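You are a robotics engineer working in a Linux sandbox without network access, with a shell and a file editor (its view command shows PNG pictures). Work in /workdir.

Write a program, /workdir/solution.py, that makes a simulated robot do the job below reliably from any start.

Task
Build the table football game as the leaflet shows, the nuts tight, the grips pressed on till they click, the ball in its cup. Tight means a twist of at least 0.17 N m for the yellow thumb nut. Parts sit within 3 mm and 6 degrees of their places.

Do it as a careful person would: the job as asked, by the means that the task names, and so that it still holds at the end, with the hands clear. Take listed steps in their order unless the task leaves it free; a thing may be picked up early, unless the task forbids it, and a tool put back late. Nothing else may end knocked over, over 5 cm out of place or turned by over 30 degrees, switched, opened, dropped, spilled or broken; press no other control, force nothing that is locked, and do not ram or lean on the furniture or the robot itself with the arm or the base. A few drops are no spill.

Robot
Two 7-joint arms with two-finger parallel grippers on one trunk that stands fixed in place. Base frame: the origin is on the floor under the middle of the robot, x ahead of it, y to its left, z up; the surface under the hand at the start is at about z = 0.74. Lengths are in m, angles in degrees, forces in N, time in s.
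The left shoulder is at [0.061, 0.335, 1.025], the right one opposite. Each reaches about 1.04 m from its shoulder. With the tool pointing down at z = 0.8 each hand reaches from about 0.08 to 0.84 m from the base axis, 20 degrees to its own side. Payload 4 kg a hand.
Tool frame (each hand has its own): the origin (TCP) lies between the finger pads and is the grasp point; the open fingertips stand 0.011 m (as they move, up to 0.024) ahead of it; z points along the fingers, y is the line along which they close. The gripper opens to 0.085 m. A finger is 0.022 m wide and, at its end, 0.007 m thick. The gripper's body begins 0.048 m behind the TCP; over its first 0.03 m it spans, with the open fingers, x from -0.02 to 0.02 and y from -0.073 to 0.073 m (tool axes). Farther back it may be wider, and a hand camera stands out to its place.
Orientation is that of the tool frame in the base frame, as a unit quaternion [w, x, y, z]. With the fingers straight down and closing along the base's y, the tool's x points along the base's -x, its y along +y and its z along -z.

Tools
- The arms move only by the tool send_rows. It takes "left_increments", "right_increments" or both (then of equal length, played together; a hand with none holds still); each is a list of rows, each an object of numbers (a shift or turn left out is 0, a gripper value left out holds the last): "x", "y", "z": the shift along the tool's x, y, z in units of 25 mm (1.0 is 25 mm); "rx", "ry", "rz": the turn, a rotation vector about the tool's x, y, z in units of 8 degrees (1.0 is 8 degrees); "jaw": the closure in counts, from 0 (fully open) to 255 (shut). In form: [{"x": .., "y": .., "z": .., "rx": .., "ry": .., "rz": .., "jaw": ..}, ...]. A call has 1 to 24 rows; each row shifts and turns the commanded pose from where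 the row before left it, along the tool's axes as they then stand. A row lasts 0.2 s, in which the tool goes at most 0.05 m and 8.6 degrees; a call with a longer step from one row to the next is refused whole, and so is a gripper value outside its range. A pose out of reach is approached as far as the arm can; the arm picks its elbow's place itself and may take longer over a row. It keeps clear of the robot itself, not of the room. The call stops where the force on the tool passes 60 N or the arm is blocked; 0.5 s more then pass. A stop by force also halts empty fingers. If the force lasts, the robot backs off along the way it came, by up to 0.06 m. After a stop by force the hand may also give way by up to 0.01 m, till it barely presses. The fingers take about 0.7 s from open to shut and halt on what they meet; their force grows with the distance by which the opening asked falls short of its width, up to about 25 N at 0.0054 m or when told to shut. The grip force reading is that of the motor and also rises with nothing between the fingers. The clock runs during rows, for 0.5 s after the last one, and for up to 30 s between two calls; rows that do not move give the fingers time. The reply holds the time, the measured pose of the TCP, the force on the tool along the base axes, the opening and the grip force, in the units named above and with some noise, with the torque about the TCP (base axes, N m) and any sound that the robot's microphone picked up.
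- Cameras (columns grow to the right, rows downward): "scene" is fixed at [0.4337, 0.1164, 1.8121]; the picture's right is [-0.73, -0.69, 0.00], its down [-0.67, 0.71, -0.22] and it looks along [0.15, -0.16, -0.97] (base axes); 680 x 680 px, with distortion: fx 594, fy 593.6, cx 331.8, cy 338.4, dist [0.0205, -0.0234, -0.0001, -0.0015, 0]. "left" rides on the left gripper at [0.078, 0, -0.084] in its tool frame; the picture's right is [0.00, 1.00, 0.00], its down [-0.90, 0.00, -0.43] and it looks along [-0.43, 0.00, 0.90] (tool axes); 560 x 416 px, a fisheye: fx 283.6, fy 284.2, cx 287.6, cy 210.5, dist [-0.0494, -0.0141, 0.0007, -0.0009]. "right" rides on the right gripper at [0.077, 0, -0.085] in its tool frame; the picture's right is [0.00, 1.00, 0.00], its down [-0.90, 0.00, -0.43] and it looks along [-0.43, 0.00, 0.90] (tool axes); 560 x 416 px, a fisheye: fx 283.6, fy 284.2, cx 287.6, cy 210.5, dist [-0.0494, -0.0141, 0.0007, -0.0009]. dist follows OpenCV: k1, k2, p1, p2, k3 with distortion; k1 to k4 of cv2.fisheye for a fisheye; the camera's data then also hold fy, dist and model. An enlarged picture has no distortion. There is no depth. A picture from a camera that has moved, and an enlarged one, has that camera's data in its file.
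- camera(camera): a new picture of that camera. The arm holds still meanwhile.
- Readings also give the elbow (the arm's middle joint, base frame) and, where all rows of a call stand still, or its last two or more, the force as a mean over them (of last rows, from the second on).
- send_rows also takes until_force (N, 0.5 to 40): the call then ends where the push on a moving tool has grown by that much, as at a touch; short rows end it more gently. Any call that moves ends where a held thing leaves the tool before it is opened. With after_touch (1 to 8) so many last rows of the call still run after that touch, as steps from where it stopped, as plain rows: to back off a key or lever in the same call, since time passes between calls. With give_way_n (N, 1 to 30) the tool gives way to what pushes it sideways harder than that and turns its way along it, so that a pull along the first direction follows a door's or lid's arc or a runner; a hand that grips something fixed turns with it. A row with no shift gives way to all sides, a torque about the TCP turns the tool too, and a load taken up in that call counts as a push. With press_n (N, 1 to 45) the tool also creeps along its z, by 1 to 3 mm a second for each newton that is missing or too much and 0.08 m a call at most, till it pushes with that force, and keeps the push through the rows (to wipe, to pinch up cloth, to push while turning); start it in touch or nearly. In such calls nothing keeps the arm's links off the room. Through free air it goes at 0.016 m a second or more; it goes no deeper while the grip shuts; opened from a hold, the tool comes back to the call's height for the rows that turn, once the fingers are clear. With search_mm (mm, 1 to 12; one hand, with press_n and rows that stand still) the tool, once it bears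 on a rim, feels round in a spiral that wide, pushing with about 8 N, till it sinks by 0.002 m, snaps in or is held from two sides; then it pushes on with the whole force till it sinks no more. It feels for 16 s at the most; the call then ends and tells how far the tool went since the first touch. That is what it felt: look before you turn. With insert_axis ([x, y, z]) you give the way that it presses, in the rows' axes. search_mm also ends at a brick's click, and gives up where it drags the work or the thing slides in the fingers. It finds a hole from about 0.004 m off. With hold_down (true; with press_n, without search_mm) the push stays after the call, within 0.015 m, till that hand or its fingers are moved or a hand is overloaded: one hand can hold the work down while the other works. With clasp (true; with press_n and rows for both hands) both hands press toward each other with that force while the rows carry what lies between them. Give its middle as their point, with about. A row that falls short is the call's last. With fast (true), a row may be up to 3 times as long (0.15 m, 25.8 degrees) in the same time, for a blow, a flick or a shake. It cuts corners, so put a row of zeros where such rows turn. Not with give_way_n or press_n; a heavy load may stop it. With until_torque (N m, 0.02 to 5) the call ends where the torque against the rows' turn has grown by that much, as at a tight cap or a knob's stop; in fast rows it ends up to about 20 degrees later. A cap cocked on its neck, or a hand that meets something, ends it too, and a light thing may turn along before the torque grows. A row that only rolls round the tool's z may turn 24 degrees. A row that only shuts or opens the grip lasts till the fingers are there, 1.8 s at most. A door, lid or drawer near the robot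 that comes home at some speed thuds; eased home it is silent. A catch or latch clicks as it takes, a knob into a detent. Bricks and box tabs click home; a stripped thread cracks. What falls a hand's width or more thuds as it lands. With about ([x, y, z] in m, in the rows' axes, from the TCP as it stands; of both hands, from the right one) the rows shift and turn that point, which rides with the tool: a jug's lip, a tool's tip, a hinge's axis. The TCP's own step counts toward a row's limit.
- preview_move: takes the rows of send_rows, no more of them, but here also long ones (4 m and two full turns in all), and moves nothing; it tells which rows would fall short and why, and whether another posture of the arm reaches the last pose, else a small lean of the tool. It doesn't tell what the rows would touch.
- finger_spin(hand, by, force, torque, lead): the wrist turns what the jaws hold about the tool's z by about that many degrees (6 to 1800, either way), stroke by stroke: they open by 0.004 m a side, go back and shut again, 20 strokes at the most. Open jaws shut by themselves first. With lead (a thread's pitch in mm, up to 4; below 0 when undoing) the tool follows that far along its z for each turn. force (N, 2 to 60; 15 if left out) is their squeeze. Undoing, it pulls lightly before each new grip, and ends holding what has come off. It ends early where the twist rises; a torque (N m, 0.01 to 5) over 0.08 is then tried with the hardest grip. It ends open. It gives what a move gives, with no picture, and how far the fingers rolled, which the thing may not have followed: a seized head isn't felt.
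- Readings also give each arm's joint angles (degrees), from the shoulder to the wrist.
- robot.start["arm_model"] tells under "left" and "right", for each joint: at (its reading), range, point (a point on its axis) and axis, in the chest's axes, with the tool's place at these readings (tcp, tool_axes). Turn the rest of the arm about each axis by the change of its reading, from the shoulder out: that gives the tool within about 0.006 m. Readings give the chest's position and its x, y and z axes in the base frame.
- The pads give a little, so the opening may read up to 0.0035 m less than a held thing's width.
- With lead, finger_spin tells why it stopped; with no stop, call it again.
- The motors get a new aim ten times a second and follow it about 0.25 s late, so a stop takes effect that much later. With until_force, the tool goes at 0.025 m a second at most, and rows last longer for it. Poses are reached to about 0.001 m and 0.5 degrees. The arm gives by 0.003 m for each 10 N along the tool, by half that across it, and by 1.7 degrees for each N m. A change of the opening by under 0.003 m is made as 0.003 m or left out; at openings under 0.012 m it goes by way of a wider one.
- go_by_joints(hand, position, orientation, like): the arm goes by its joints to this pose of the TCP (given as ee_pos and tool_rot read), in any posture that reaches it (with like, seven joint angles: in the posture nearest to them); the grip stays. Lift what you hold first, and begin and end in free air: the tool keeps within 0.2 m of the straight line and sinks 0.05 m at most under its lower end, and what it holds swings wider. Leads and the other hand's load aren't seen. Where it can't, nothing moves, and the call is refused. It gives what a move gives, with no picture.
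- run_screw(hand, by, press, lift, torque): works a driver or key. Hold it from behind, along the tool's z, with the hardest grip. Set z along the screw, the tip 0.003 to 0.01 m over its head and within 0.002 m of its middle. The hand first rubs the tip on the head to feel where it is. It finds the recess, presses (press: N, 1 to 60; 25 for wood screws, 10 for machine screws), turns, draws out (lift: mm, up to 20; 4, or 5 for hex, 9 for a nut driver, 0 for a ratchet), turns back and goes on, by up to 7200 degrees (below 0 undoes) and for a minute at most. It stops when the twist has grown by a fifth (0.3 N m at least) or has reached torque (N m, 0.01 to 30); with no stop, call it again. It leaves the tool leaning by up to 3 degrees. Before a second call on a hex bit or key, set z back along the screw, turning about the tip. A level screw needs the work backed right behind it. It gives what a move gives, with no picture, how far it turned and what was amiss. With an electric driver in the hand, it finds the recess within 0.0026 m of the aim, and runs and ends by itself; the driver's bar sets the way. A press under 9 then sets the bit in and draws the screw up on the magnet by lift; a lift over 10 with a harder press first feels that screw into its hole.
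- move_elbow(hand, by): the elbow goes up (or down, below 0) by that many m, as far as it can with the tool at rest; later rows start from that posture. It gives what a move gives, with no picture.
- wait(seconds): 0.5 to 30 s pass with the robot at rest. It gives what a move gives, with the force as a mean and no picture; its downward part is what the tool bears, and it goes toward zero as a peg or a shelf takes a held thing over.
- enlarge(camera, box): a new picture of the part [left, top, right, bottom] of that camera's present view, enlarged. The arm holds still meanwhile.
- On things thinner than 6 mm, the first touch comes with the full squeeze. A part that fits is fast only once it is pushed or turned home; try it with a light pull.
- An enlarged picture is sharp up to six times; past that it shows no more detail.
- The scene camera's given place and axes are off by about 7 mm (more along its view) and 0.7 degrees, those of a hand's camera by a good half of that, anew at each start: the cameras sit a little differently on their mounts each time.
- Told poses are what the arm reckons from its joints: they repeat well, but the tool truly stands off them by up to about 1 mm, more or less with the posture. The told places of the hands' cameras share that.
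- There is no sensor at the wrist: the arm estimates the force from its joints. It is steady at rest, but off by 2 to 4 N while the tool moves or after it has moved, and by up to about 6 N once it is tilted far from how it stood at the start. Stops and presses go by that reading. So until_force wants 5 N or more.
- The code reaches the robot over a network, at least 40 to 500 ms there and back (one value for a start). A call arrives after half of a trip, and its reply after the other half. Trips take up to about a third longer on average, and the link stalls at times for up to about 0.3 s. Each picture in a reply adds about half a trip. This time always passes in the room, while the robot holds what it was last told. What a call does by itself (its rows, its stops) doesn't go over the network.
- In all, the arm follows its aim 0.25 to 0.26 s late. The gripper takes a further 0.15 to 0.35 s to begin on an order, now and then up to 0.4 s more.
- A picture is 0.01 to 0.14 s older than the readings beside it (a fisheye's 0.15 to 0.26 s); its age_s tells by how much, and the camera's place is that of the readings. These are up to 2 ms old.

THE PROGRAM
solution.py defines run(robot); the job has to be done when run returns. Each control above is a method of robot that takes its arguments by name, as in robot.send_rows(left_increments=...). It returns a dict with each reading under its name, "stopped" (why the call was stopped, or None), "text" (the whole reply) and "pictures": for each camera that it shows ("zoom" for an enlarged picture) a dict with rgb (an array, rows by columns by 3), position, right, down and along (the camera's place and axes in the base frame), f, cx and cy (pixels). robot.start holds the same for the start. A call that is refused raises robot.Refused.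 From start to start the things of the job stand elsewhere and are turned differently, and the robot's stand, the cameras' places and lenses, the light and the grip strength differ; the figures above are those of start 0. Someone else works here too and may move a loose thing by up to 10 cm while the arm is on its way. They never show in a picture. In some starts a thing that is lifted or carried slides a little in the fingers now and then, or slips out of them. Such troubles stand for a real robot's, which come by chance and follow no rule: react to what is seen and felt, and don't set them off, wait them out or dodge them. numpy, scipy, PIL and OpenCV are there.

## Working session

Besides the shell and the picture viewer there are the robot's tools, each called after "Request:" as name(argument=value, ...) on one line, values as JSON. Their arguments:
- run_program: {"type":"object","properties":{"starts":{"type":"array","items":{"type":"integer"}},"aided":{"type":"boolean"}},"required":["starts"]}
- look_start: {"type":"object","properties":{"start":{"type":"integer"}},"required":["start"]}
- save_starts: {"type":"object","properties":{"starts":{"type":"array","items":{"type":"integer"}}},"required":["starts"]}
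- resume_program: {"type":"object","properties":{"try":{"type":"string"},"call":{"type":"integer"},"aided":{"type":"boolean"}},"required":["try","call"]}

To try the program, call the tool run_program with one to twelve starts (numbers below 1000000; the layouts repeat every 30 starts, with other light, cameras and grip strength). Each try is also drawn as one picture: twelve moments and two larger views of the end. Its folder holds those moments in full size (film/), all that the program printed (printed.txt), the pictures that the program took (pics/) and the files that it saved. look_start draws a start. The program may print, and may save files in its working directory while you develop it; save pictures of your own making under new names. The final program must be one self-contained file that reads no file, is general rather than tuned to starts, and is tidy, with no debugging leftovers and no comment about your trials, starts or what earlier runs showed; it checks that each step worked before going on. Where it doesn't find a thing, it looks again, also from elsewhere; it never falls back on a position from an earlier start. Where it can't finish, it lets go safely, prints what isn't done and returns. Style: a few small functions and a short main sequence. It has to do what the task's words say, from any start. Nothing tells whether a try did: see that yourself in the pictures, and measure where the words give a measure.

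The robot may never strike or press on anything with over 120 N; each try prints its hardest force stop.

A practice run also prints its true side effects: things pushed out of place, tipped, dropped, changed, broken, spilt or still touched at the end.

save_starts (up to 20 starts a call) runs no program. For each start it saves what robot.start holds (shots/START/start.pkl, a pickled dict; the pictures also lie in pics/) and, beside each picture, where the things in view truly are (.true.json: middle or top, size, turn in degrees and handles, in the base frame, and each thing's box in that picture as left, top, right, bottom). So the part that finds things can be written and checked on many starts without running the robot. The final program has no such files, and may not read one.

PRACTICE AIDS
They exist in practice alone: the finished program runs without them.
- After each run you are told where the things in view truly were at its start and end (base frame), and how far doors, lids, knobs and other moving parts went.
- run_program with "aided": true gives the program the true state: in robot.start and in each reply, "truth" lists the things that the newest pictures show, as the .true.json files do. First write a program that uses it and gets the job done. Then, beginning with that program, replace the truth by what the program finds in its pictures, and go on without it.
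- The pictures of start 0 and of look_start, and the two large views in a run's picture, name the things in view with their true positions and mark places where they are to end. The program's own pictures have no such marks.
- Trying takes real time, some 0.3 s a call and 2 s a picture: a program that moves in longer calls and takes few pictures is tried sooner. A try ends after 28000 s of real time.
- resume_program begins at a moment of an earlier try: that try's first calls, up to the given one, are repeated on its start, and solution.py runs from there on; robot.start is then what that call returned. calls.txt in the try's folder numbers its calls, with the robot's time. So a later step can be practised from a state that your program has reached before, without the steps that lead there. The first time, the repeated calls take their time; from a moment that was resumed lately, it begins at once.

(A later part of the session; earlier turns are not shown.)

```bash
cd /workdir/dev; sed -n 1,270p e_shop.py
```

```text
# ---------------------------------------------------------------- the work table

WIDE = [90, 0, 470, 380]
LOW, HIGH = np.array([0.28, -0.76]), np.array([1.06, 0.88])
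SIZE = tuple(np.ceil((HIGH - LOW) / CELL).astype(int))
CLEAR, UNDER = TABLE + 0.115, TABLE + 0.04


class Shop:
    """The arms, the parts and what is known of where they are."""

    def __init__(self, robot):
        self.robot = robot
        self.arms = {side: Arm(robot, side) for side in ("left", "right")}
        self.parts = kit()
        self.cabinet, self.rack = Part("cabinet", cabinet_shape()), Part("rack", rack_shape())
        self.top, self.backdrop = None, np.zeros(SIZE, np.float32)
        self.retries = 0
        self.stock()

    def stock(self):
        """The rack's shape takes in what is still in it."""
        self.rack.shape = rack_shape() + [solid for part in self.parts if part.berth is not None for solid in placed(part.shape, part.berth)]

    def loose(self):
        return [part for part in self.parts if part.seat is None and part.berth is None]

    def solids(self, *but):
        return [solid for part in [self.cabinet, self.rack] + self.loose() if part not in but for solid in part.solids()]

    def heights(self, *but):
        return np.maximum(footprint(self.solids(*but), LOW, SIZE), self.backdrop)

    def use(self, side):
        """The arm on that side, with the other one out of its way."""
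        for arm in self.arms.values():
            if arm.side != side:
                park(arm)
        return self.arms[side]

    def variation(self):
        """Between -1 and 1, and different after each mishap, so that a new look is taken from elsewhere."""
        return wrap(0.76 * self.retries, 2.0)


def cells(points):
    return tuple(np.clip(np.round((np.asarray(points)[..., :2] - LOW) / CELL).astype(int), 0, np.array(SIZE) - 1).T)


def overhead(arm, pose):
    """The pose raised till hand and load clear everything, and drawn in till the arm reaches it."""
    lowest = apply(pose, hand_points(0))[:, 2].min()
    if arm.load:
        lowest = min(lowest, corners_of(placed(arm.load.shape, pose @ arm.held))[:, 2].min())
    raised = shift(z=max(0, CLEAR - lowest + (steepness(pose) / 2500 if arm.load else 0.05))) @ pose
    options = (shift(*part * (arm.shoulder - pose[:3, 3])[:2]) @ raised for part in np.arange(0, 0.4, 0.01))
    return next((option for option in options if arm.posture(option, 16, 2) is not None), raised)


def travel(arm, target):
    """Go to a pose; unless it is close by, over the top of everything."""
    distance, angle = gap(arm.aim, target)
    over = [overhead(arm, pose) for pose in (arm.aim, target) if distance > 0.012 or angle > 8]
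    if over and arm.load is None and abs(arm.joints[2] + 20) > 25 and arm.posture(over[1], 0, 0) is not None:
        arm.move(over[0])
        over = [] if arm.swing(over[1]) else over[1:]
    arm.move(*over, target)
    distance, angle = gap(arm.pose, target)
    show(arm, "SHORT", distance > 0.005 or angle > 2.5)
    if distance > 0.015 or angle > 6:
        arm.barred.append(target)
        raise Trouble(f"the {arm.side} hand doesn't get there")


def park(arm):
    rest = downward([0.38, 0.55 * arm.sign, 1.02])
    if gap(arm.pose, rest)[0] > 0.02:
        travel(arm, rest)


def sidestep(arm, count=1):
    """Move the camera a little, which also takes it out of a glare."""
    way = turn(z=70 * (1 - count))[:3, :3] @ (arm.aim[:3, 1] * [1, 1, 0])
    travel(arm, overhead(arm, shift(*0.07 * way * np.sign(way @ (arm.shoulder - arm.aim[:3, 3]))) @ arm.aim))


def framing(arm, solids, margin):
    """The square of the hand camera's fisheye picture that holds these solids."""
    points = apply(inv(arm.pose @ arm.camera @ arm.mount), corners_of(solids))
    across = np.linalg.norm(points[:, :2], axis=1, keepdims=True) + 1e-9
    angle = np.arctan2(across, points[:, 2:])
    pixels = points[:, :2] / across * angle * (1 + arm.lens["dist"][0] * angle ** 2) * arm.lens["f"]
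    pixels = np.clip(pixels + [arm.lens["cx"], arm.lens["cy"]], WIDE[:2], WIDE[2:])
    size = int(np.clip(np.ptp(pixels, axis=0).max() + 2 * margin, 130, 380))
    left, top = np.clip((pixels.min(0) + pixels.max(0) - size) // 2, WIDE[:2], np.subtract(WIDE[2:], size)).astype(int).tolist()
    return [left, top, left + size, top + size]


def look(arm, at=None, margin=25):
    """A view from the hand's camera: one enlarged on some solids, or a wide one in which the load counts as hidden."""
    picture = arm.robot.enlarge(camera=arm.side, box=framing(arm, at, margin) if at else WIDE)["pictures"]["zoom"]
    arm.pose = camera_pose(picture) @ inv(arm.camera)
    load = masked(placed(arm.load.shape, arm.held)) if arm.load and not at else []
    return View(picture, arm.balance, arm.mount, placed(hand_shape(1000 * arm.opening) + load, arm.pose))


# ---------------------------------------------------------------- surveying and searching

NEEDED, SURE = {"goal": 0.25, "grip": 0.25, "ball": 0.25}, 0.4


def touches(solids, others):
    return (footprint(solids, LOW, SIZE) * footprint(others, LOW, SIZE)).any()


def locate(shop, part, plan, anyhow=False):
    """The quality and pose of the best match for the part where nothing else is known to be.

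    It is sought standing on the table or, with anyhow, lying in any way on anything.
    """
    around, table = shop.solids(part), (plan.grid[..., 0] < 0.96) * (1 if shop.top is None else shop.top[cells(plan.grid)].T)
    tops = {TABLE: table * (grown(footprint(around, plan.low, plan.size), 0.004) == 0)}
    anyhow = anyhow and part.seats
    if anyhow:
        near = grown(footprint(shop.cabinet.solids() + shop.rack.solids(), plan.low, plan.size), 0.02) > 0
        tops.update({TABLE + height: near for height in ((0.012, 0.046, 0.062) if part.kind == "ball" else (0.012, 0.062, 0.076))})
    guesses = [guess for lie in (part.lies + part.hangs if anyhow else part.lies[:1]) for height, allowed in tops.items()
               if allowed.any() for guess in plan.matches(part, lie, height, allowed, 2 if anyhow else 3)]
    results = settle(part, plan.views, guesses, around)
    tilted = rummage(part, plan.views, results, around) if anyhow else [(0.0, None)]
    log("locate", part.name, *results[:3], "tilted", *tilted[:2])
    quality, pose = results[0] if results[0][0] > 0.85 * tilted[0][0] else tilted[0]
    return quality, pose if quality > NEEDED.get(part.kind, 0.15) else None


def scan(shop, side):
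    """Views of this arm's half of the table."""
    arm, views = shop.use(side), []
    arm.jaws(85)
    for x, y, lean in ((0.5, 0.47 + 0.05 * arm.sign, 0), (0.7, 0.42, -20), (0.7, 0.15, -20), (0.5, 0.12, 0)):
        travel(arm, overhead(arm, downward([x, y * arm.sign + 0.06 * shop.variation(), 1.0], 15 * shop.variation(), lean)))
        views.append(look(arm))
    return views


def calibrate(shop, arm, views, spot):
    """Find how the camera sits on its mount, from views of the cabinet with the hand turned."""
    views, pose, mount = list(views), shop.cabinet.pose, arm.mount
    for aside, yaw in ((0, 120), (0, 30), (0, -60), (0.12, -120)):
        travel(arm, overhead(arm, downward(np.add(spot, [0, aside * arm.sign, 0]), yaw * arm.sign)))
        views.append(look(arm))
    for search in (0.012, 0.004):
        pose, share, change = fit(views, shop.cabinet.shape, pose, FLAT, shop.solids(shop.cabinet), search, [5, 5, 5, 0.5, 0.5, 0.5])
        mount = mount @ change
    log("calibrate", arm.side, share, pose, mount)
    if share > 0.85 * arm.fitness:
        shop.cabinet.pose, arm.mount, arm.fitness = pose, mount, share


def map_table(shop, plan):
    """Find the table's top and the things on it, and heights to keep over for what stands at its back."""
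    bare = cv2.morphologyEx((plan.layer("table", TABLE) > 0.6).astype(np.uint8), cv2.MORPH_OPEN, np.ones((7, 7)))
    outline = max(cv2.findContours(bare, cv2.RETR_EXTERNAL, cv2.CHAIN_APPROX_SIMPLE)[0], key=cv2.contourArea)
    shop.top = cv2.fillConvexPoly(np.zeros_like(bare), np.round(cv2.boxPoints(cv2.minAreaRect(outline))).astype(np.int32), 1)
    for part in [shop.rack] + sorted(shop.loose(), key=lambda part: ["bar", "goal", "rail", "grip", "nut"].index(part.kind)):
        part.pose = locate(shop, part, plan)[1]
    strange = (1 - bare) * shop.top * (plan.grid[..., 0] > 0.82) * (grown(shop.heights(), 0.02) == 0)
    strange = cv2.morphologyEx(strange, cv2.MORPH_OPEN, np.ones((15, 15)))
    shop.backdrop = strange * (TABLE + 0.02 + 1.5 * clearance(strange))


def survey(shop):
    """Tune both hands' cameras to the light and to their mounts, and map the table."""
    views = []
    for side in ("right", "left"):
        arm = shop.arms[side]
        arm.balance = np.ones(3)
        own = scan(shop, side)
        arm.balance = table_colour(own[1])
        for view in own:
            view.rgb /= arm.balance / arm.balance.mean()
        if shop.cabinet.pose is None:
            shop.cabinet.pose = locate(shop, shop.cabinet, Plan(own, (0.4, -0.3), (0.96, 0.4)))[1]
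        need(shop.cabinet)
        calibrate(shop, arm, own, [0.6, 0.03, 0.95])
        views += own
    map_table(shop, Plan(views, LOW, HIGH))


def study(shop, part, near):
    """Look at a place from three sides; gives the quality and pose of the best match for the part there."""
    point, reach = np.clip(near[:2, 3], [0.42, -0.62], [0.92, 0.72]), 0.11 + radius(part.shape)
    arm, views = shop.use("left" if point[1] > 0 else "right"), []
    bearing = np.degrees(np.arctan2(*(point - arm.shoulder[:2])[::-1]))
    square = placed([("hidden", np.array([[x, y, 0] for x in (-reach, reach) for y in (-reach, reach)]))], shift(*point, TABLE + 0.03))
    arm.jaws(85)
    for yaw in np.array([-100, 0, 100]) + 25 * shop.variation():
        poses = [shift(*point, TABLE) @ turn(z=bearing) @ turn(y=-lean) @ downward([0, 0, 0.17 + 0.3 * reach], yaw) @ shift(x=0.04)
                 for lean in range(0, 50, 8)]
        travel(arm, overhead(arm, next((pose for pose in poses if arm.posture(pose) is not None), poses[0])))
        views.append(look(arm, square, 0))
    return locate(shop, part, Plan(views, point - reach, point + reach, shop.solids()), anyhow=True)


def need(*things):
    for thing in things:
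        if thing.pose is None:
            raise Trouble(f"the {thing.name} isn't found")


def review(shop):
    """Look over the table again, and search for what isn't where it should be: near there, or else anywhere."""
    views, things = scan(shop, "left") + scan(shop, "right"), [shop.cabinet, shop.rack] + shop.loose()
    for thing in things:
        quality = thing.pose is not None and settle(thing, views, [thing.pose], shop.solids(thing), turns=1)[0][0]
        log("review", thing.name, quality)
        if quality < 0.25:
            thing.lose()
    for thing in (thing for thing in things if thing.pose is None):
        finds = [(0.0, None) if thing.last is None else study(shop, thing, thing.last)]
        if finds[0][0] < SURE and (guess := locate(shop, thing, Plan(views, LOW, HIGH, shop.solids()), anyhow=True)[1]) is not None:
            finds.append(study(shop, thing, guess))
        thing.pose = max(finds, key=lambda find: find[0])[1]


# ---------------------------------------------------------------- choosing grasps and places

class Room:
    """Rates poses of an arm by reach and by the room left round the fingers, which may reach under the rods."""

    def __init__(self, arm, shop, solids, care=1.0, back=0.09):
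        low = [solid for solid in solids if solid[1][:, 2].min() < UNDER]
        maps = [np.maximum(np.maximum(footprint(some, LOW, SIZE), shop.backdrop), TABLE) for some in (low, solids)]
        self.layers = [(np.dstack([grown(heights, by) for heights in maps]), care * cost)
                       for by, cost in ((0, np.inf), (0.002, 6), (0.006, 2), (0.012, 0.5))]
        self.arm, self.back = arm, back

    def cost(self, tool, opening, steepest=STEEPEST):
        if steepness(tool) > steepest:
            return np.inf
        points = apply(tool, hand_points(opening))
        under = cells(points) + ((points[:, 2] > UNDER) * 1,)
        cost = next((cost for layer, cost in self.layers if (layer[under] > points[:, 2]).any()), 0) + steepness(tool) / 30
        for pose, bend, margin in ((tool, 22, 8), (tool @ shift(z=-self.back), 10, 4), (shift(z=0.06) @ tool, 10, 4)):
            barred = any(np.less(gap(pose, other), (0.03, 20)).all() for other in self.arm.barred)
            if cost == np.inf or barred or (joints := self.arm.posture(pose, bend, margin)) is None:
                return np.inf
            cost += ((joints[6] / 150) ** 4 + (joints[5] / 110) ** 12 + (15 / joints[3]) ** 2) / 3
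        return cost


def wide(grasp):
    """The opening with which a grasp is begun."""
    return 85 if grasp.width > 60 else grasp.width + 14


class Stop:
    """Poses in which a part may be left, each with an effort, and the best of them for each grasp; it is taken from the first."""

    def __init__(self, part, poses, rate):
        poses = [(effort, pose @ twist) for effort, pose in poses for twist in part.twists] or [(np.inf, np.eye(4))]
        table = np.array([[effort + rate(pose @ grasp.tool, grasp) for grasp in part.grasps] for effort, pose in poses])
        self.costs, self.poses = table.min(0), [poses[index][1] for index in table.argmin(0)]
        self.taking = table[:len(part.twists)].min(0)

    def to(self, other):
        return (self.taking + other.costs).min()
```

```bash
cd /workdir/dev; sed -n 271,540p e_shop.py
```

```text
def spots(shop, part, arm):
    """Places on the bare table within reach and out of the cabinet's way, the roomiest and nearest first."""
    inside, bare = clearance(shop.top), clearance(shop.heights(part) == 0)
    room = np.minimum(np.minimum(bare, inside + 0.012), np.minimum(clearance(1 - reserved(shop)) + 0.012, 0.04))
    room[(inside < 0.014) | (reserved(shop) > 0)] = 0
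    grid = np.moveaxis(np.indices(SIZE), 0, -1) * CELL + LOW
    near = (np.linalg.norm(grid - arm.shoulder[:2], axis=2) < 0.67) * (grid[..., 1] * arm.sign > -0.05) * (np.abs(grid[..., 1]) < 0.6)
    distance, found = np.linalg.norm(grid - part.pose[:2, 3], axis=2), []
    lying = np.degrees(np.arctan2(part.pose[1, 0], part.pose[0, 0]))
    for yaw in np.arange(0, 180, 15) if part.kind == "rail" else lying + np.arange(0, 360, 45):
        around = cv2.erode(room, stamp(placed(part.shape, part.lies[0]), yaw))
        score = np.where(near & (around > 0.012), around - 0.04 * distance - 2e-5 * abs(wrap(yaw - lying, 180 if part.kind == "rail" else 360)), -np.inf)
        cell = np.unravel_index(score.argmax(), SIZE)
        if np.isfinite(score[cell]):
            found.append((score[cell], shift(*grid[cell], TABLE) @ turn(z=yaw)))
    return [spot for _, spot in sorted(found, key=lambda spot: -spot[0])][:8]


def table_stops(shop, part, arm, lies):
    room, places = Room(arm, shop, shop.solids(part)), spots(shop, part, arm)
    ways = [(0, np.eye(4))] + [(7, drop) for drop in part.drops]
    return [Stop(part, [(effort + 0.1 * rank, spot @ way @ lie) for effort, way in ways], lambda tool, grasp: room.cost(tool, wide(grasp)))
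            for lie in lies for rank, spot in enumerate(places)]


def route(shop, part, ends):
    """The first leg of the easiest way to one of the stops that ends(arm) gives, with rests on the table if need be.

    Gives the arm, the grasp, the part's poses at both ends of the leg and whether that is all of the way, or None.
    """
    for arm in sorted(shop.arms.values(), key=lambda arm: arm.side != part.side):
        room, goals = Room(arm, shop, shop.solids(part)), ends(arm)
        start = Stop(part, [(0, part.pose)], lambda tool, grasp: room.cost(tool, wide(grasp)))
        for lies in ((), part.lies[:1], part.lies) if start.costs.min() < np.inf else ():
            stops = goals + (table_stops(shop, part, arm, lies) if lies else [])
            onward = [0 if stop in goals else np.inf for stop in stops]
            for _ in range(3):
                onward = [min([own] + [5 + stop.to(other) + rest for other, rest in zip(stops, onward)]) for stop, own in zip(stops, onward)]
            cost, stop = min(((start.to(stop) + rest, stop) for stop, rest in zip(stops, onward)), key=lambda way: way[0], default=(np.inf, None))
            if cost < np.inf:
                best = (start.costs + stop.costs).argmin()
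                log("route", part.name, arm.side, cost, part.grasps[best].width, start.poses[best] @ part.grasps[best].tool, stop.poses[best] @ part.grasps[best].tool, stop in goals)
                return arm, part.grasps[best], start.poses[best], stop.poses[best], stop in goals
    return None


# ---------------------------------------------------------------- picking and putting

def upright_round(part):
    return part.kind == "ball" or part.kind == "nut" and abs(part.pose[2, 2]) > 0.95


def inspect(shop, arm, part):
    """Look closely at where the part lies, again from elsewhere while it is in doubt."""
    views = []
    for needed in (0.4, 0.25, 0.8 * NEEDED.get(part.kind, 0.15)):
        if views:
            sidestep(arm, len(views))
        views.append(look(arm, part.solids()))
        results = settle(part, views, [part.pose], shop.solids(part), ROUND if upright_round(part) else FLAT, 0.005, 1 if upright_round(part) else None)
        quality, pose = results[0]
        log("inspect", part.name, quality, results[1][0], pose, gap(part.pose, pose) if pose is not None else None)
        if quality > needed:
            part.pose = pose
            return
    if shop.rack.pose is not None and gap(shop.rack.pose, part.pose)[0] < 0.12:
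        shop.rack.lose()
    part.lose()
    raise Trouble(f"the {part.name} isn't where it was")


def sight_load(arm):
    """How well the load is seen in the fingers and how it has moved there; it is taken to have slid only if that is plain."""
    shape = placed(arm.load.shape, arm.held)
    view = look(arm, placed(shape, arm.pose), 35)
    seen = arm.pose @ shift(*np.median(arm.skews, 0))
    poses = [fit([view], shape, seen, freedom, search=0.005)[0] for freedom in ([2, 0.5] + [0.01] * 4, [4, 0.5, 3, 0.01, 4, 0.01])]
    shifted, slid = ((view.agreement(placed(shape, pose)), inv(seen) @ pose) for pose in poses)
    log("hold", arm.load.name, view.agreement(placed(shape, seen)), shifted[0], slid[0], shifted[1][:3, 3] * 1000, slid[1][:3, 3] * 1000, rotvec(slid[1])[1], true_hold(arm), np.median(arm.skews, 0) * 1000)
    plain = slid[0] > shifted[0] + 0.1 and (abs(slid[1][2, 3]) > 0.0018 or abs(rotvec(slid[1])[1]) > 2.5)
    return slid if plain else shifted


def inspect_hold(arm, fresh=False):
    """Allow for where the load sits in the fingers. An offset that fresh grasps keep showing is the camera's own skew."""
    if arm.load.kind == "ball":
        return
    quality, change = sight_load(arm)
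    if quality < 0.35:
        sidestep(arm)
        quality, change = sight_load(arm)
    distance, angle = gap(np.eye(4), change)
    if fresh and angle < 0.5:
        skew = np.median(arm.skews, 0)
        arm.skews.append(skew + change[:3, 3])
        change = shift(*skew - np.median(arm.skews, 0)) @ change
    if quality > 0.3:
        arm.held = change @ arm.held
    if quality <= 0.3 or distance > 0.005 or angle > 5:
        raise Trouble(f"the {arm.load.name} has slid in the fingers")


def grab(arm, part, grasp):
    """Go down over the part and shut the fingers on it."""
    tool = part.pose @ grasp.tool @ shift(z=-0.004 * (part.kind == "ball"))
    travel(arm, tool @ shift(z=-0.09))
    part.lose()
    arm.check(arm.move(tool, until_force=8), f"no way down to the {part.name}")
    arm.trim(tool)
    if part.kind == "ball":
        arm.jaws(23)
        arm.move(arm.aim @ shift(z=0.008), step=0.001, until_force=5)
        show(arm, "rim")
    arm.jaws(0)
    log("grasp", part.name, arm.opening, grasp.width)
    if not -4.5 < 1000 * arm.opening - grasp.width < 2:
        raise Trouble(f"the fingers missed the {part.name}")
    held, centred = inv(arm.pose) @ part.last, inv(grasp.tool)
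    arm.load, arm.held, arm.source = part, shift(held[0, 3] - centred[0, 3], 0, held[2, 3] - centred[2, 3]) @ centred, part.last


def pick(shop, arm, part, grasp, planned):
    """Lift the part; tells False, and leaves it, if from close by or by its width it turns out to lie otherwise."""
    shop.use(arm.side).jaws(wide(grasp))
    travel(arm, planned @ grasp.tool @ shift(z=-0.09))
    part.pose = planned
    inspect(shop, arm, part)
    if gap(planned, part.pose)[1] > 20:
        return False
    grab(arm, part, grasp)
    if part.kind == "rail" and abs(narrower := grasp.width - 1000 * arm.opening) > 1:
        release(arm)
        part.pose = mm(z=narrower / 2) @ arm.source @ turn(x=90)
        return False
    arm.check(arm.move(shift(z=0.06) @ arm.aim), f"the {part.name} isn't lifted")
    inspect_hold(arm, fresh=True)
    return True


def release(arm, by=9):
    """Open the fingers by so many mm and draw them back."""
    part, arm.load = arm.load, None
    part.last = arm.pose @ arm.held
    arm.jaws(1000 * arm.opening + (4 if part.kind == "ball" else by))
    arm.move(arm.aim @ shift(z=-0.06))


def touch_down(arm, pose):
    """Lower the load to a pose, keeping the hand off the table; tells whether it got there before it bore on something."""
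    tool = pose @ inv(arm.held)
    spare = apply(tool, hand_points(round(1000 * arm.opening) + 14))[:, 2].min() - TABLE
    travel(arm, shift(z=0.06) @ tool)
    arm.move(shift(z=-min(0.006, spare - 0.0005)) @ tool, until_force=6)
    show(arm, "set down")
    return arm.pose[2, 3] - tool[2, 3] < 0.005 + 0.04 * radius(arm.load.shape)


def set_down(shop, arm, pose):
    part = arm.load
    if not touch_down(arm, pose):
        raise Trouble(f"something is in the way of the {part.name}")
    release(arm, 14)
    falls = corners_of(placed(part.shape, pose))[:, 2].min() > TABLE + 0.002
    part.pose = study(shop, part, pose)[1] if falls else pose
    need(part)


def lying_on(shop, area):
    """The loose parts that lie on these cells of the table, the tallest first."""
    parts = [part for part in shop.loose() if part.pose is not None and corners_of(part.solids())[:, 2].min() < TABLE + 0.005
             and (area * footprint(part.solids(), LOW, SIZE)).any()]
    return sorted(parts, key=lambda part: -corners_of(part.solids())[:, 2].max())


def aside(shop, part):
    return lambda arm: table_stops(shop, part, arm, part.lies[:1])


def over(shop, part, above):
    """The cells where other things reach higher than the part's foot: those clear above it, or the rest."""
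    foot, top = np.percentile(corners_of(part.solids())[:, 2], [0, 100])
    solids = [(colour, corners) for colour, corners in shop.solids(part)
              if corners[:, 2].max() > foot + 0.003 and (corners[:, 2].min() > top) == above]
    return footprint(solids, LOW, SIZE) > 0


def way_out(shop, part):
    """The shift along the ground that brings the part most into the open and into reach, or None."""
    walls, own = over(shop, part, False) | (shop.top == 0), np.argwhere(footprint(part.solids(), LOW, SIZE))
    room = np.minimum(clearance(~(walls | over(shop, part, True))), 0.045)

    def rate(way):
        under = cells(LOW + own * CELL + way[:2])
        far = min(np.linalg.norm((part.pose[:3, 3] + way - arm.shoulder)[:2]) for arm in shop.arms.values())
        return walls[under].sum(), room[under].min() - 0.1 * np.linalg.norm(way) - 0.5 * max(0, far - 0.68)

    (touching, score), best = rate(np.zeros(3)), None
    for spin in spins(15):
        for way in np.arange(0.008, 0.1, 0.004)[:, None] * spin[:3, 0]:
            hits, value = rate(way)
            if hits > touching:
                break
            if value > score + 0.001:
                score, best = value, way
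    return best


def slide_out(shop, part):
    """Press on a part that the fingers can't get round and slide it into the open; tells whether there was a way."""
    corners, way = corners_of(part.solids()), way_out(shop, part)
    if way is None or corners[:, 2].min() > TABLE + 0.016:
        return False
    tops = [np.r_[solid.mean(0)[:2], solid[:, 2].max()] for _, solid in part.solids()]
    point = max(tops, key=lambda top: top[2] - 0.5 * np.linalg.norm((top - corners.mean(0))[:2])) - 0.003 * way / np.linalg.norm(way)
    options, bearing = [], np.degrees(np.arctan2(way[1], way[0]))
    for arm in shop.arms.values():
        room = Room(arm, shop, shop.solids(part))
        for aslant, lean, yaw in product(range(0, 360, 45), (0, 15, 25, 35), range(0, 360, 90)):
            tool = turn(z=bearing + aslant) @ turn(y=lean) @ downward([0, 0, 0], yaw)
            tips = apply(tool, corners_of(hand_shape(0)[:2]))
            tool = shift(*point - tips[tips[:, 2] < tips[:, 2].min() + 0.0003].mean(0)) @ tool
            options.append((room.cost(tool, 0) + room.cost(shift(*way) @ tool, 0) + aslant / 1e4, arm, tool))
    cost, arm, tool = min(options, key=lambda option: option[0])
    log("slide", part.name, way * 1000, cost, arm.side, tool)
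    if cost == np.inf:
        return False
    shop.use(arm.side).jaws(0)
    travel(arm, tool @ shift(z=-0.07))
    part.lose()
    arm.move(tool @ shift(z=0.004), until_force=5)
    show(arm, "pressed")
    arm.push(-0.002 * UP)
    show(arm, "pressed")
    arm.move(shift(*way) @ arm.aim, step=0.004, until_force=25)
    show(arm, "slid")
    arm.move(arm.aim @ shift(z=-0.07))
    part.pose = study(shop, part, shift(*way) @ part.last)[1]
    log("slid to", part.last, part.pose)
    need(part)
    return True


def unblock(shop, part):
    """Make room for the fingers: put a neighbour aside, or slide it or the part away; tells whether there was a way."""
    others = [other for other in lying_on(shop, grown(footprint(part.solids(), LOW, SIZE), 0.03)) if other is not part]
    for other in others:
        if route(shop, other, aside(shop, other)):
            set_down(shop, *fetch(shop, other, aside(shop, other)))
            return True
    return any(slide_out(shop, thing) for thing in [part] + others)


def fetch(shop, part, ends):
    """Take the part in a grasp that suits one of the ends; gives the arm and the pose that it is bound for."""
    for _ in range(8):
        covered = (over(shop, part, True) * footprint(part.solids(), LOW, SIZE)).any()
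        leg = None if covered else route(shop, part, ends)
        if leg is None and not unblock(shop, part):
            break
        if leg is not None:
            arm, grasp, start, end, last = leg
            if pick(shop, arm, part, grasp, start):
                if last:
                    return arm, end
                set_down(shop, arm, end)
    part.lose()
    raise Trouble(f"no way is found to move the {part.name}")
```

```bash
cd /workdir/dev; cat f_steps.py z_run.py
```

```text
# ---------------------------------------------------------------- making room

def work_place(shop):
    """Where both hands reach all of the cabinet from straight above."""
    edge = LOW[0] + CELL * shop.top[:, cells([0.5, -0.06])[1]].argmax()
    yaw = heading(shop.cabinet.pose)
    return shift(max(0.51, edge + 0.078), -0.058, TABLE) @ turn(z=yaw + wrap(90 - yaw, 180))


def drag_path(start, end):
    """Poses of the cabinet on its way; it turns only once it has left its neighbours."""
    spin = wrap(heading(end) - heading(start))
    return [shift(*start[:3, 3] * (1 - part) + end[:3, 3] * part) @ turn(z=heading(start) + spin * max(0, part - 0.15) / 0.85)
            for part in np.linspace(0, 1, 14)]


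def reserved(shop):
    """The cells that the cabinet, its rods and the fingers round it will need."""
    end = work_place(shop)
    solids = [solid for pose in drag_path(shop.cabinet.pose, end) for solid in placed(shop.cabinet.shape, pose)]
    solids += placed([box("hidden", (-125, 125), (-200, 200), (0, 1)), box("hidden", (-190, 190), (-110, 110), (0, 1))], end)
    return grown((footprint(solids, LOW, SIZE) > 0).astype(np.uint8), 0.016)


def clear_way(shop):
    """Put aside what lies where the cabinet will go; tells whether there was anything."""
    parts = lying_on(shop, reserved(shop))
    for part in parts:
        set_down(shop, *fetch(shop, part, aside(shop, part)))
    return bool(parts)


def overview(shop, arm, yaw):
    """A view of all of the cabinet, with the hand turned about so."""
    poses = [overhead(arm, downward([*shop.cabinet.pose[:2, 3], TABLE + 0.18], part * yaw) @ shift(x=-0.05)) for part in (1, 0.8, 0)]
    travel(arm, next((pose for pose in poses if arm.posture(pose, 10, 4) is not None), poses[-1]))
    return look(arm)


def sight_cabinet(shop, views):
    cabinet, bare = shop.cabinet, cabinet_shape()
    log_before = cabinet.pose
    for search in (0.012, 0.003):
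        around = shop.solids(cabinet) + cabinet.solids()[len(bare):]
        cabinet.pose, share, _ = fit(views, bare, cabinet.pose, FLAT, around, search)
    log("cabinet", share, cabinet.pose, (inv(log_before) @ cabinet.pose)[:3, 3] * 1000, rotvec(inv(log_before) @ cabinet.pose)[2])
    if share < 0.45:
        cabinet.lose()
        raise Trouble("the cabinet isn't where it was")


def drag(shop):
    """Pull the cabinet to the work place by the wall that leads the way."""
    cabinet = shop.cabinet
    path = drag_path(cabinet.pose, work_place(shop))
    way = (path[-1] - path[0])[:2, 3] / gap(path[0], path[-1])[0]
    grasps = pinches([(x, y, 52) for x in (-65, 65) for y in (-86, 86)], 12, 14, leans=(0,))
    grasps += pinches([(x, y, 52) for x in (-146, 146) for y in (-52, 52)], 12, 14, 90, leans=(0,))
    options = []
    for arm in shop.arms.values():
        room = Room(arm, shop, shop.solids(cabinet))
        for grasp in grasps:
            levers = [(pose @ grasp.tool - pose)[:2, 3] for pose in path]
            astray = np.mean([np.linalg.norm(lever / np.linalg.norm(lever) - way) for lever in levers])
            options.append((sum(room.cost(pose @ grasp.tool, 30) for pose in path[::6]) / 3 + 3 * astray, arm, grasp))
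    cost, arm, grasp = min(options, key=lambda option: option[0])
    log("drag", cost, arm.side, grasp.tool, path[0], path[-1])
    if cost == np.inf:
        raise Trouble("the cabinet is out of reach")
    shop.use(arm.side).jaws(28)
    travel(arm, cabinet.pose @ grasp.tool @ shift(z=-0.09))
    sight_cabinet(shop, [look(arm)])
    cabinet.lose()
    arm.check(arm.move(cabinet.last @ grasp.tool, until_force=8), "no way down to the cabinet's wall")
    arm.jaws(0)
    if not 0.008 < arm.opening < 0.016:
        raise Trouble("the fingers missed the cabinet's wall")
    arm.move(*[pose @ grasp.tool for pose in path], step=0.008, until_force=30)
    cabinet.last = arm.pose @ inv(grasp.tool)
    arm.jaws(28)
    arm.move(arm.aim @ shift(z=-0.06))
    cabinet.pose = study(shop, cabinet, cabinet.last)[1]
    need(cabinet)


def make_room(shop):
    """Bring the cabinet to the work place, unless it is there, and fit the cameras to it anew."""
    drags = 0
    for near, square in ((0.02, 8), (0.01, 4), (0.012, 5)):
        distance, angle = gap(shop.cabinet.pose, work_place(shop))
        if distance < near and angle < square:
            break
        for _ in range(3):
            if clear_way(shop):
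                review(shop)
                need(shop.cabinet)
        drag(shop)
        drags += 1
    for side in shop.arms if drags else ():
        calibrate(shop, shop.use(side), [], shop.cabinet.pose[:3, 3] + 0.17 * UP)


# ---------------------------------------------------------------- mounting

def free_seats(shop, part):
    taken = [other.seat for other in shop.parts if other.seat is not None and other.kind == part.kind]
    return [seat for seat in part.seats if not any(np.allclose(seat, other) for other in taken)]


def seating(shop, part, arm):
    """The stop at the part's free seats; a rod that lies on its side may go in askew, to be righted there."""
    bare = placed(cabinet_shape(), shop.cabinet.pose) + shop.rack.solids()
    room = Room(arm, shop, bare, care=0.15, back=max(0.06, part.entry + 0.025))
    steepest = {"nut": 1, "rod": 35}.get(part.kind, 22)
    slants = [(0, np.eye(4))] + [(10, turn(x=roll)) for roll in (-60, 60) if part.kind == "rod"]
    poses = [(effort, shop.cabinet.pose @ seat @ slanted) for seat in free_seats(shop, part) for effort, slanted in slants]

    def rate(tool, grasp):
        inward = (shop.cabinet.pose - tool)[:2, 3]
        cost = room.cost(tool, grasp.width + 4, steepest) + 0.3 * (1 - tool[:2, 0] @ inward / (np.linalg.norm(inward) + 0.03))
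        if part.kind == "grip" and cost < np.inf:
            outward = -np.sign(inward @ shop.cabinet.pose[:2, 1]) * shop.cabinet.pose[:3, 1]
            cost += room.cost(shift(*0.045 * outward) @ tool, grasp.width + 4)
        return cost + (grasp.width == 42)
    return [Stop(part, poses, rate)]


def bring(shop, part):
    """Take the part; gives the arm and the pose in the cabinet that it is bound for."""
    arm, pose = fetch(shop, part, lambda arm: seating(shop, part, arm))
    return arm, inv(shop.cabinet.pose) @ pose


def aim_at(shop, arm, place, height):
    """Look at the cabinet from above and from over a place in it, and at the load."""
    hover = shift(z=height) @ shop.cabinet.pose @ place @ inv(arm.held)
    above = overview(shop, arm, heading(hover))
    travel(arm, hover)
    sight_cabinet(shop, [above, look(arm)])
    inspect_hold(arm)
    travel(arm, shift(z=height) @ shop.cabinet.pose @ place @ inv(arm.held))


def feel_in(arm, start, home, slack, backing=None):
    """Push the load from a start till the tool is home; where it bears too soon, try again a little to each side."""
    way = (home - start)[:3, 3] / gap(start, home)[0]
    across = np.cross(way, home[:3, 1])
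    for count in range(26):
        offset = turn(*way * 137.5 * count)[:3, :3] @ across * 0.0007 * np.sqrt(count) / np.linalg.norm(across)
        if count:
            arm.move(shift(*offset) @ start)
        if count and backing:
            backing.regain(arm.reply)
        arm.move(shift(*offset + 0.003 * way) @ home, step=0.002, until_force=8 if count else 6)
        short = (home - arm.pose)[:3, 3] @ way
        log("feel", count, 1000 * short, 1000 * (arm.pose[:3, 3] - home[:3, 3]), arm.force, backing.pose if backing else "")
        if short < slack:
            return True
    return False


def lower(shop, arm, place, proud=0.0):
    """Set the load down into a place, or so far proud of it."""
    part, slack = arm.load, {"goal": 0.04, "ball": 0.007}.get(arm.load.kind, 0.002)
    aim_at(shop, arm, place, part.entry + 0.025)
    above, home = (shift(z=height) @ shop.cabinet.pose @ place @ inv(arm.held) for height in (part.entry + 0.004, proud))
    arm.check(arm.move(above, until_force=7), f"no way down with the {part.name}")
    arm.trim(above)
    if not feel_in(arm, above, home, slack):
        shop.cabinet.lose()
        raise Trouble(f"the {part.name} doesn't go in")


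def take_seat(shop, part, pose):
    """Count the part as mounted if this pose is at one of its seats; a rod may swing a little there."""
    twists = [turn(x=roll) for roll in (-2.5, 0, 2.5)] if part.kind == "rod" else part.twists
    for seat in free_seats(shop, part):
        misses = [gap(shop.cabinet.pose @ seat @ twist, pose) for twist in twists]
        if any(distance < 0.003 and (angle < 5 or part.kind == "ball") for distance, angle in misses):
            part.seat, part.pose = seat, None
            shop.cabinet.shape = shop.cabinet.shape + placed(part.shape, seat)
            return True
    return False


def leave(shop, arm, place):
    """Let go of the load and see that it sits in its seat."""
    part = arm.load
    release(arm)
    close, *views = look(arm, placed(part.shape, part.last)), look(arm), overview(shop, arm, heading(arm.aim))
    for view in views:
        view.blind += masked(placed(part.shape, part.last))
    sight_cabinet(shop, views)
    pose, around = shop.cabinet.pose @ place, shop.solids()
    if part.kind == "ball":
        quality = tint(close.rgb[close.draw(placed(part.shape, pose) + around) == COLOURS.index("white")], "white").mean() - 0.3
    else:
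        pose = fit([close], part.shape, pose, [3, 3, 0.3, 5 if part.kind == "rod" else 0.5, 0.5, 2], around, 0.004)[0]
        quality = close.agreement(placed(part.shape, pose), around)
    log("seated", part.name, quality, (inv(shop.cabinet.pose @ place) @ pose)[:3, 3] * 1000, rotvec(inv(shop.cabinet.pose @ place) @ pose))
    if quality < 0.3 or not take_seat(shop, part, pose):
        raise Trouble(f"the {part.name} isn't seen to sit right")


def fasten(shop, arm, place):
    """Let go of a load that has been felt or heard to be fast in its place."""
    part = arm.load
    take_seat(shop, part, shop.cabinet.pose @ place)
    release(arm)


def mount(shop, part):
    if not take_seat(shop, part, part.pose):
        arm, place = bring(shop, part)
        lower(shop, arm, place)
        leave(shop, arm, place)


def spin(arm, by, **options):
    """Turn the load till it is tight or off, or has gone round by about so much; gives how far it went."""
    rolled = 0
    while abs(rolled) < abs(by):
        arm.take(arm.robot.finger_spin(hand=arm.side, by=np.sign(by) * 1800, lead=np.sign(by) * PITCH, **options))
        arm.aim, rolled = arm.pose, rolled + max(abs(arm.reply["fingers rolled"]), 30)
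        show(arm, "spin")
        if arm.reply["stopped"]:
            break
    return rolled


PITCH, SNUG, TIGHT = 1.0, 0.3, 0.22


def screw_nut(shop, part):
    """Run a nut down till it is snug or, if the fingers slip before that, at least tight."""
    arm, place = bring(shop, part)
    lower(shop, arm, place, 0.006)
    if (inv(shop.cabinet.pose @ place) @ arm.pose @ arm.held)[2, 3] < 0.004:
        raise Trouble("the thumb nut misses its stud")
    rolled = spin(arm, 2400, torque=SNUG)
    if not arm.reply["stopped"]:
        rolled += spin(arm, 900, torque=TIGHT)
    ending = arm.reply["stopped"] or ""
    log("rolled", rolled, ending)
    if "torque asked" in ending and rolled > 1800:
        return fasten(shop, arm, place)
    if "nothing" in ending:
        part.last, arm.load = arm.pose @ arm.held, None
    else:
        spin(arm, -rolled - 720)
        arm.jaws(0)
    raise Trouble("the thumb nut doesn't run down its stud")


def back_rod(shop, arm, rod):
    """Set the hand's shut fingers behind the rod's plain end; gives the poses on its way back."""
    room, home = Room(arm, shop, shop.solids(shop.cabinet)), shop.cabinet.pose @ rod.seat
    stops = [grasp.tool for grasp in pinches([(-123, 0, 0)], 0, 10, rolls=(-35, -25, 25, 35), leans=(0,))]
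    stop = min((stop for stop in stops if (home @ stop)[1, 2] * arm.sign < 0), key=lambda stop: room.cost(home @ mm(x=-20) @ stop, 0))
    behind = home @ mm(x=-20) @ stop
    log("back", room.cost(behind, 0), behind)
    arm.jaws(0)
    travel(arm, shift(z=0.05) @ behind)
    arm.check(arm.move(behind, home @ stop, until_force=8), f"no way to the end of the {rod.name}")
    arm.trim(home @ stop)
    show(arm, "rod backed")
    return behind, shift(z=0.05) @ behind


def squeeze(arm, other, axis):
    """Push both hands toward each other, a little at a time, until the grip clicks."""
    aims = arm.aim, other.aim
    for hand, way in [(arm, -0.003), (other, 0.003)] * 8:
        if clicked(arm, other):
            break
        hand.push(way * axis)
        log("squeeze", hand.side, hand.pose, hand.force)
        if hand.reply["stopped"] or abs(hand.force @ axis) > 32:
            break
    for part in (0.3, 0.5, 1):
        for hand, aim in zip((arm, other), aims):
            hand.push(part * (aim[:3, 3] - hand.aim[:3, 3]))


def clicked(*arms):
    return any(sound in arm.sounds for arm in arms for sound in ("snap", "click"))


def press_grip(shop, part):
    arm, place = bring(shop, part)
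    other = next(hand for hand in shop.arms.values() if hand is not arm)
    rod = min((rod for rod in shop.parts if rod.kind == "rod"), key=lambda rod: abs(rod.seat[0, 3] - place[0, 3]))
    aim_at(shop, arm, place @ mm(x=45), 0.04)
    clear, near, home = (shop.cabinet.pose @ place @ mm(x=out) @ inv(arm.held) for out in (45, 27, 0))
    arm.check(arm.move(clear, near, until_force=8), f"no way to the tip of the {rod.name}")
    arm.trim(near)
    away, axis = back_rod(shop, other, rod), (shop.cabinet.pose @ place)[:3, 0]
    arm.sounds = other.sounds = ""
    if feel_in(arm, near, shift(*0.004 * axis) @ home, 0.005, other):
        squeeze(arm, other, axis)
    if not clicked(arm, other):
        arm.move(near, clear, step=0.004, until_force=15)
        other.move(*away)
        shop.cabinet.lose()
        raise Trouble(f"the {part.name} doesn't click")
    arm.trim(home)
    fasten(shop, arm, place)
    other.move(*away)


# ---------------------------------------------------------------- the job

def let_go(shop):
    """Leave both hands empty and clear; a load goes back to where it was taken from."""
    for arm in shop.arms.values():
        if arm.load is None:
            arm.jaws(1000 * arm.opening + 10)
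        if arm.aim[2, 3] < CLEAR + 0.03 and not arm.move(shift(z=0.06) @ arm.aim, until_force=12) and arm.load:
            release(arm)
    for arm in shop.arms.values():
        if arm.load is not None:
            touch_down(shop.use(arm.side), arm.source)
            release(arm)


def prepare(shop, part):
    """Have the cabinet at the work place, and count the part out of the rack if it is in it."""
    need(shop.cabinet)
    make_room(shop)
    if part.berth is not None:
        need(shop.rack)
        part.pose, part.berth = shop.rack.pose @ part.berth, None
        shop.stock()
    need(part)


def persist(shop, part):
    """Mount a part; after a mishap, let go, look for what is lost and begin again."""
    job = {"nut": screw_nut, "grip": press_grip}.get(part.kind, mount)
    for attempt in range(8):
        try:
            if attempt:
                let_go(shop)
            if shop.top is None:
                survey(shop)
                save(shop, "survey")
            elif attempt:
                review(shop)
            if part.seat is None:
                prepare(shop, part)
                job(shop, part)
            return True
        except (Trouble, shop.robot.Refused) as trouble:
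            print(f"{part.name}: {trouble}")
            log("TROUBLE", trouble)
            strict(trouble)
            shop.retries += 1
    return False
def stand_clear(shop):
    for _ in range(3):
        try:
            let_go(shop)
            shop.use("left")
            return park(shop.arms["left"])
        except (Trouble, shop.robot.Refused) as trouble:
            print(f"standing clear: {trouble}")


def run(robot):
    shop = Shop(robot)
    for part in shop.parts:
        if not persist(shop, part):
            break
    stand_clear(shop)
    missing = [part.name for part in shop.parts if part.seat is None]
    print("Not mounted: " + ", ".join(missing) if missing else "The game is built.")
```

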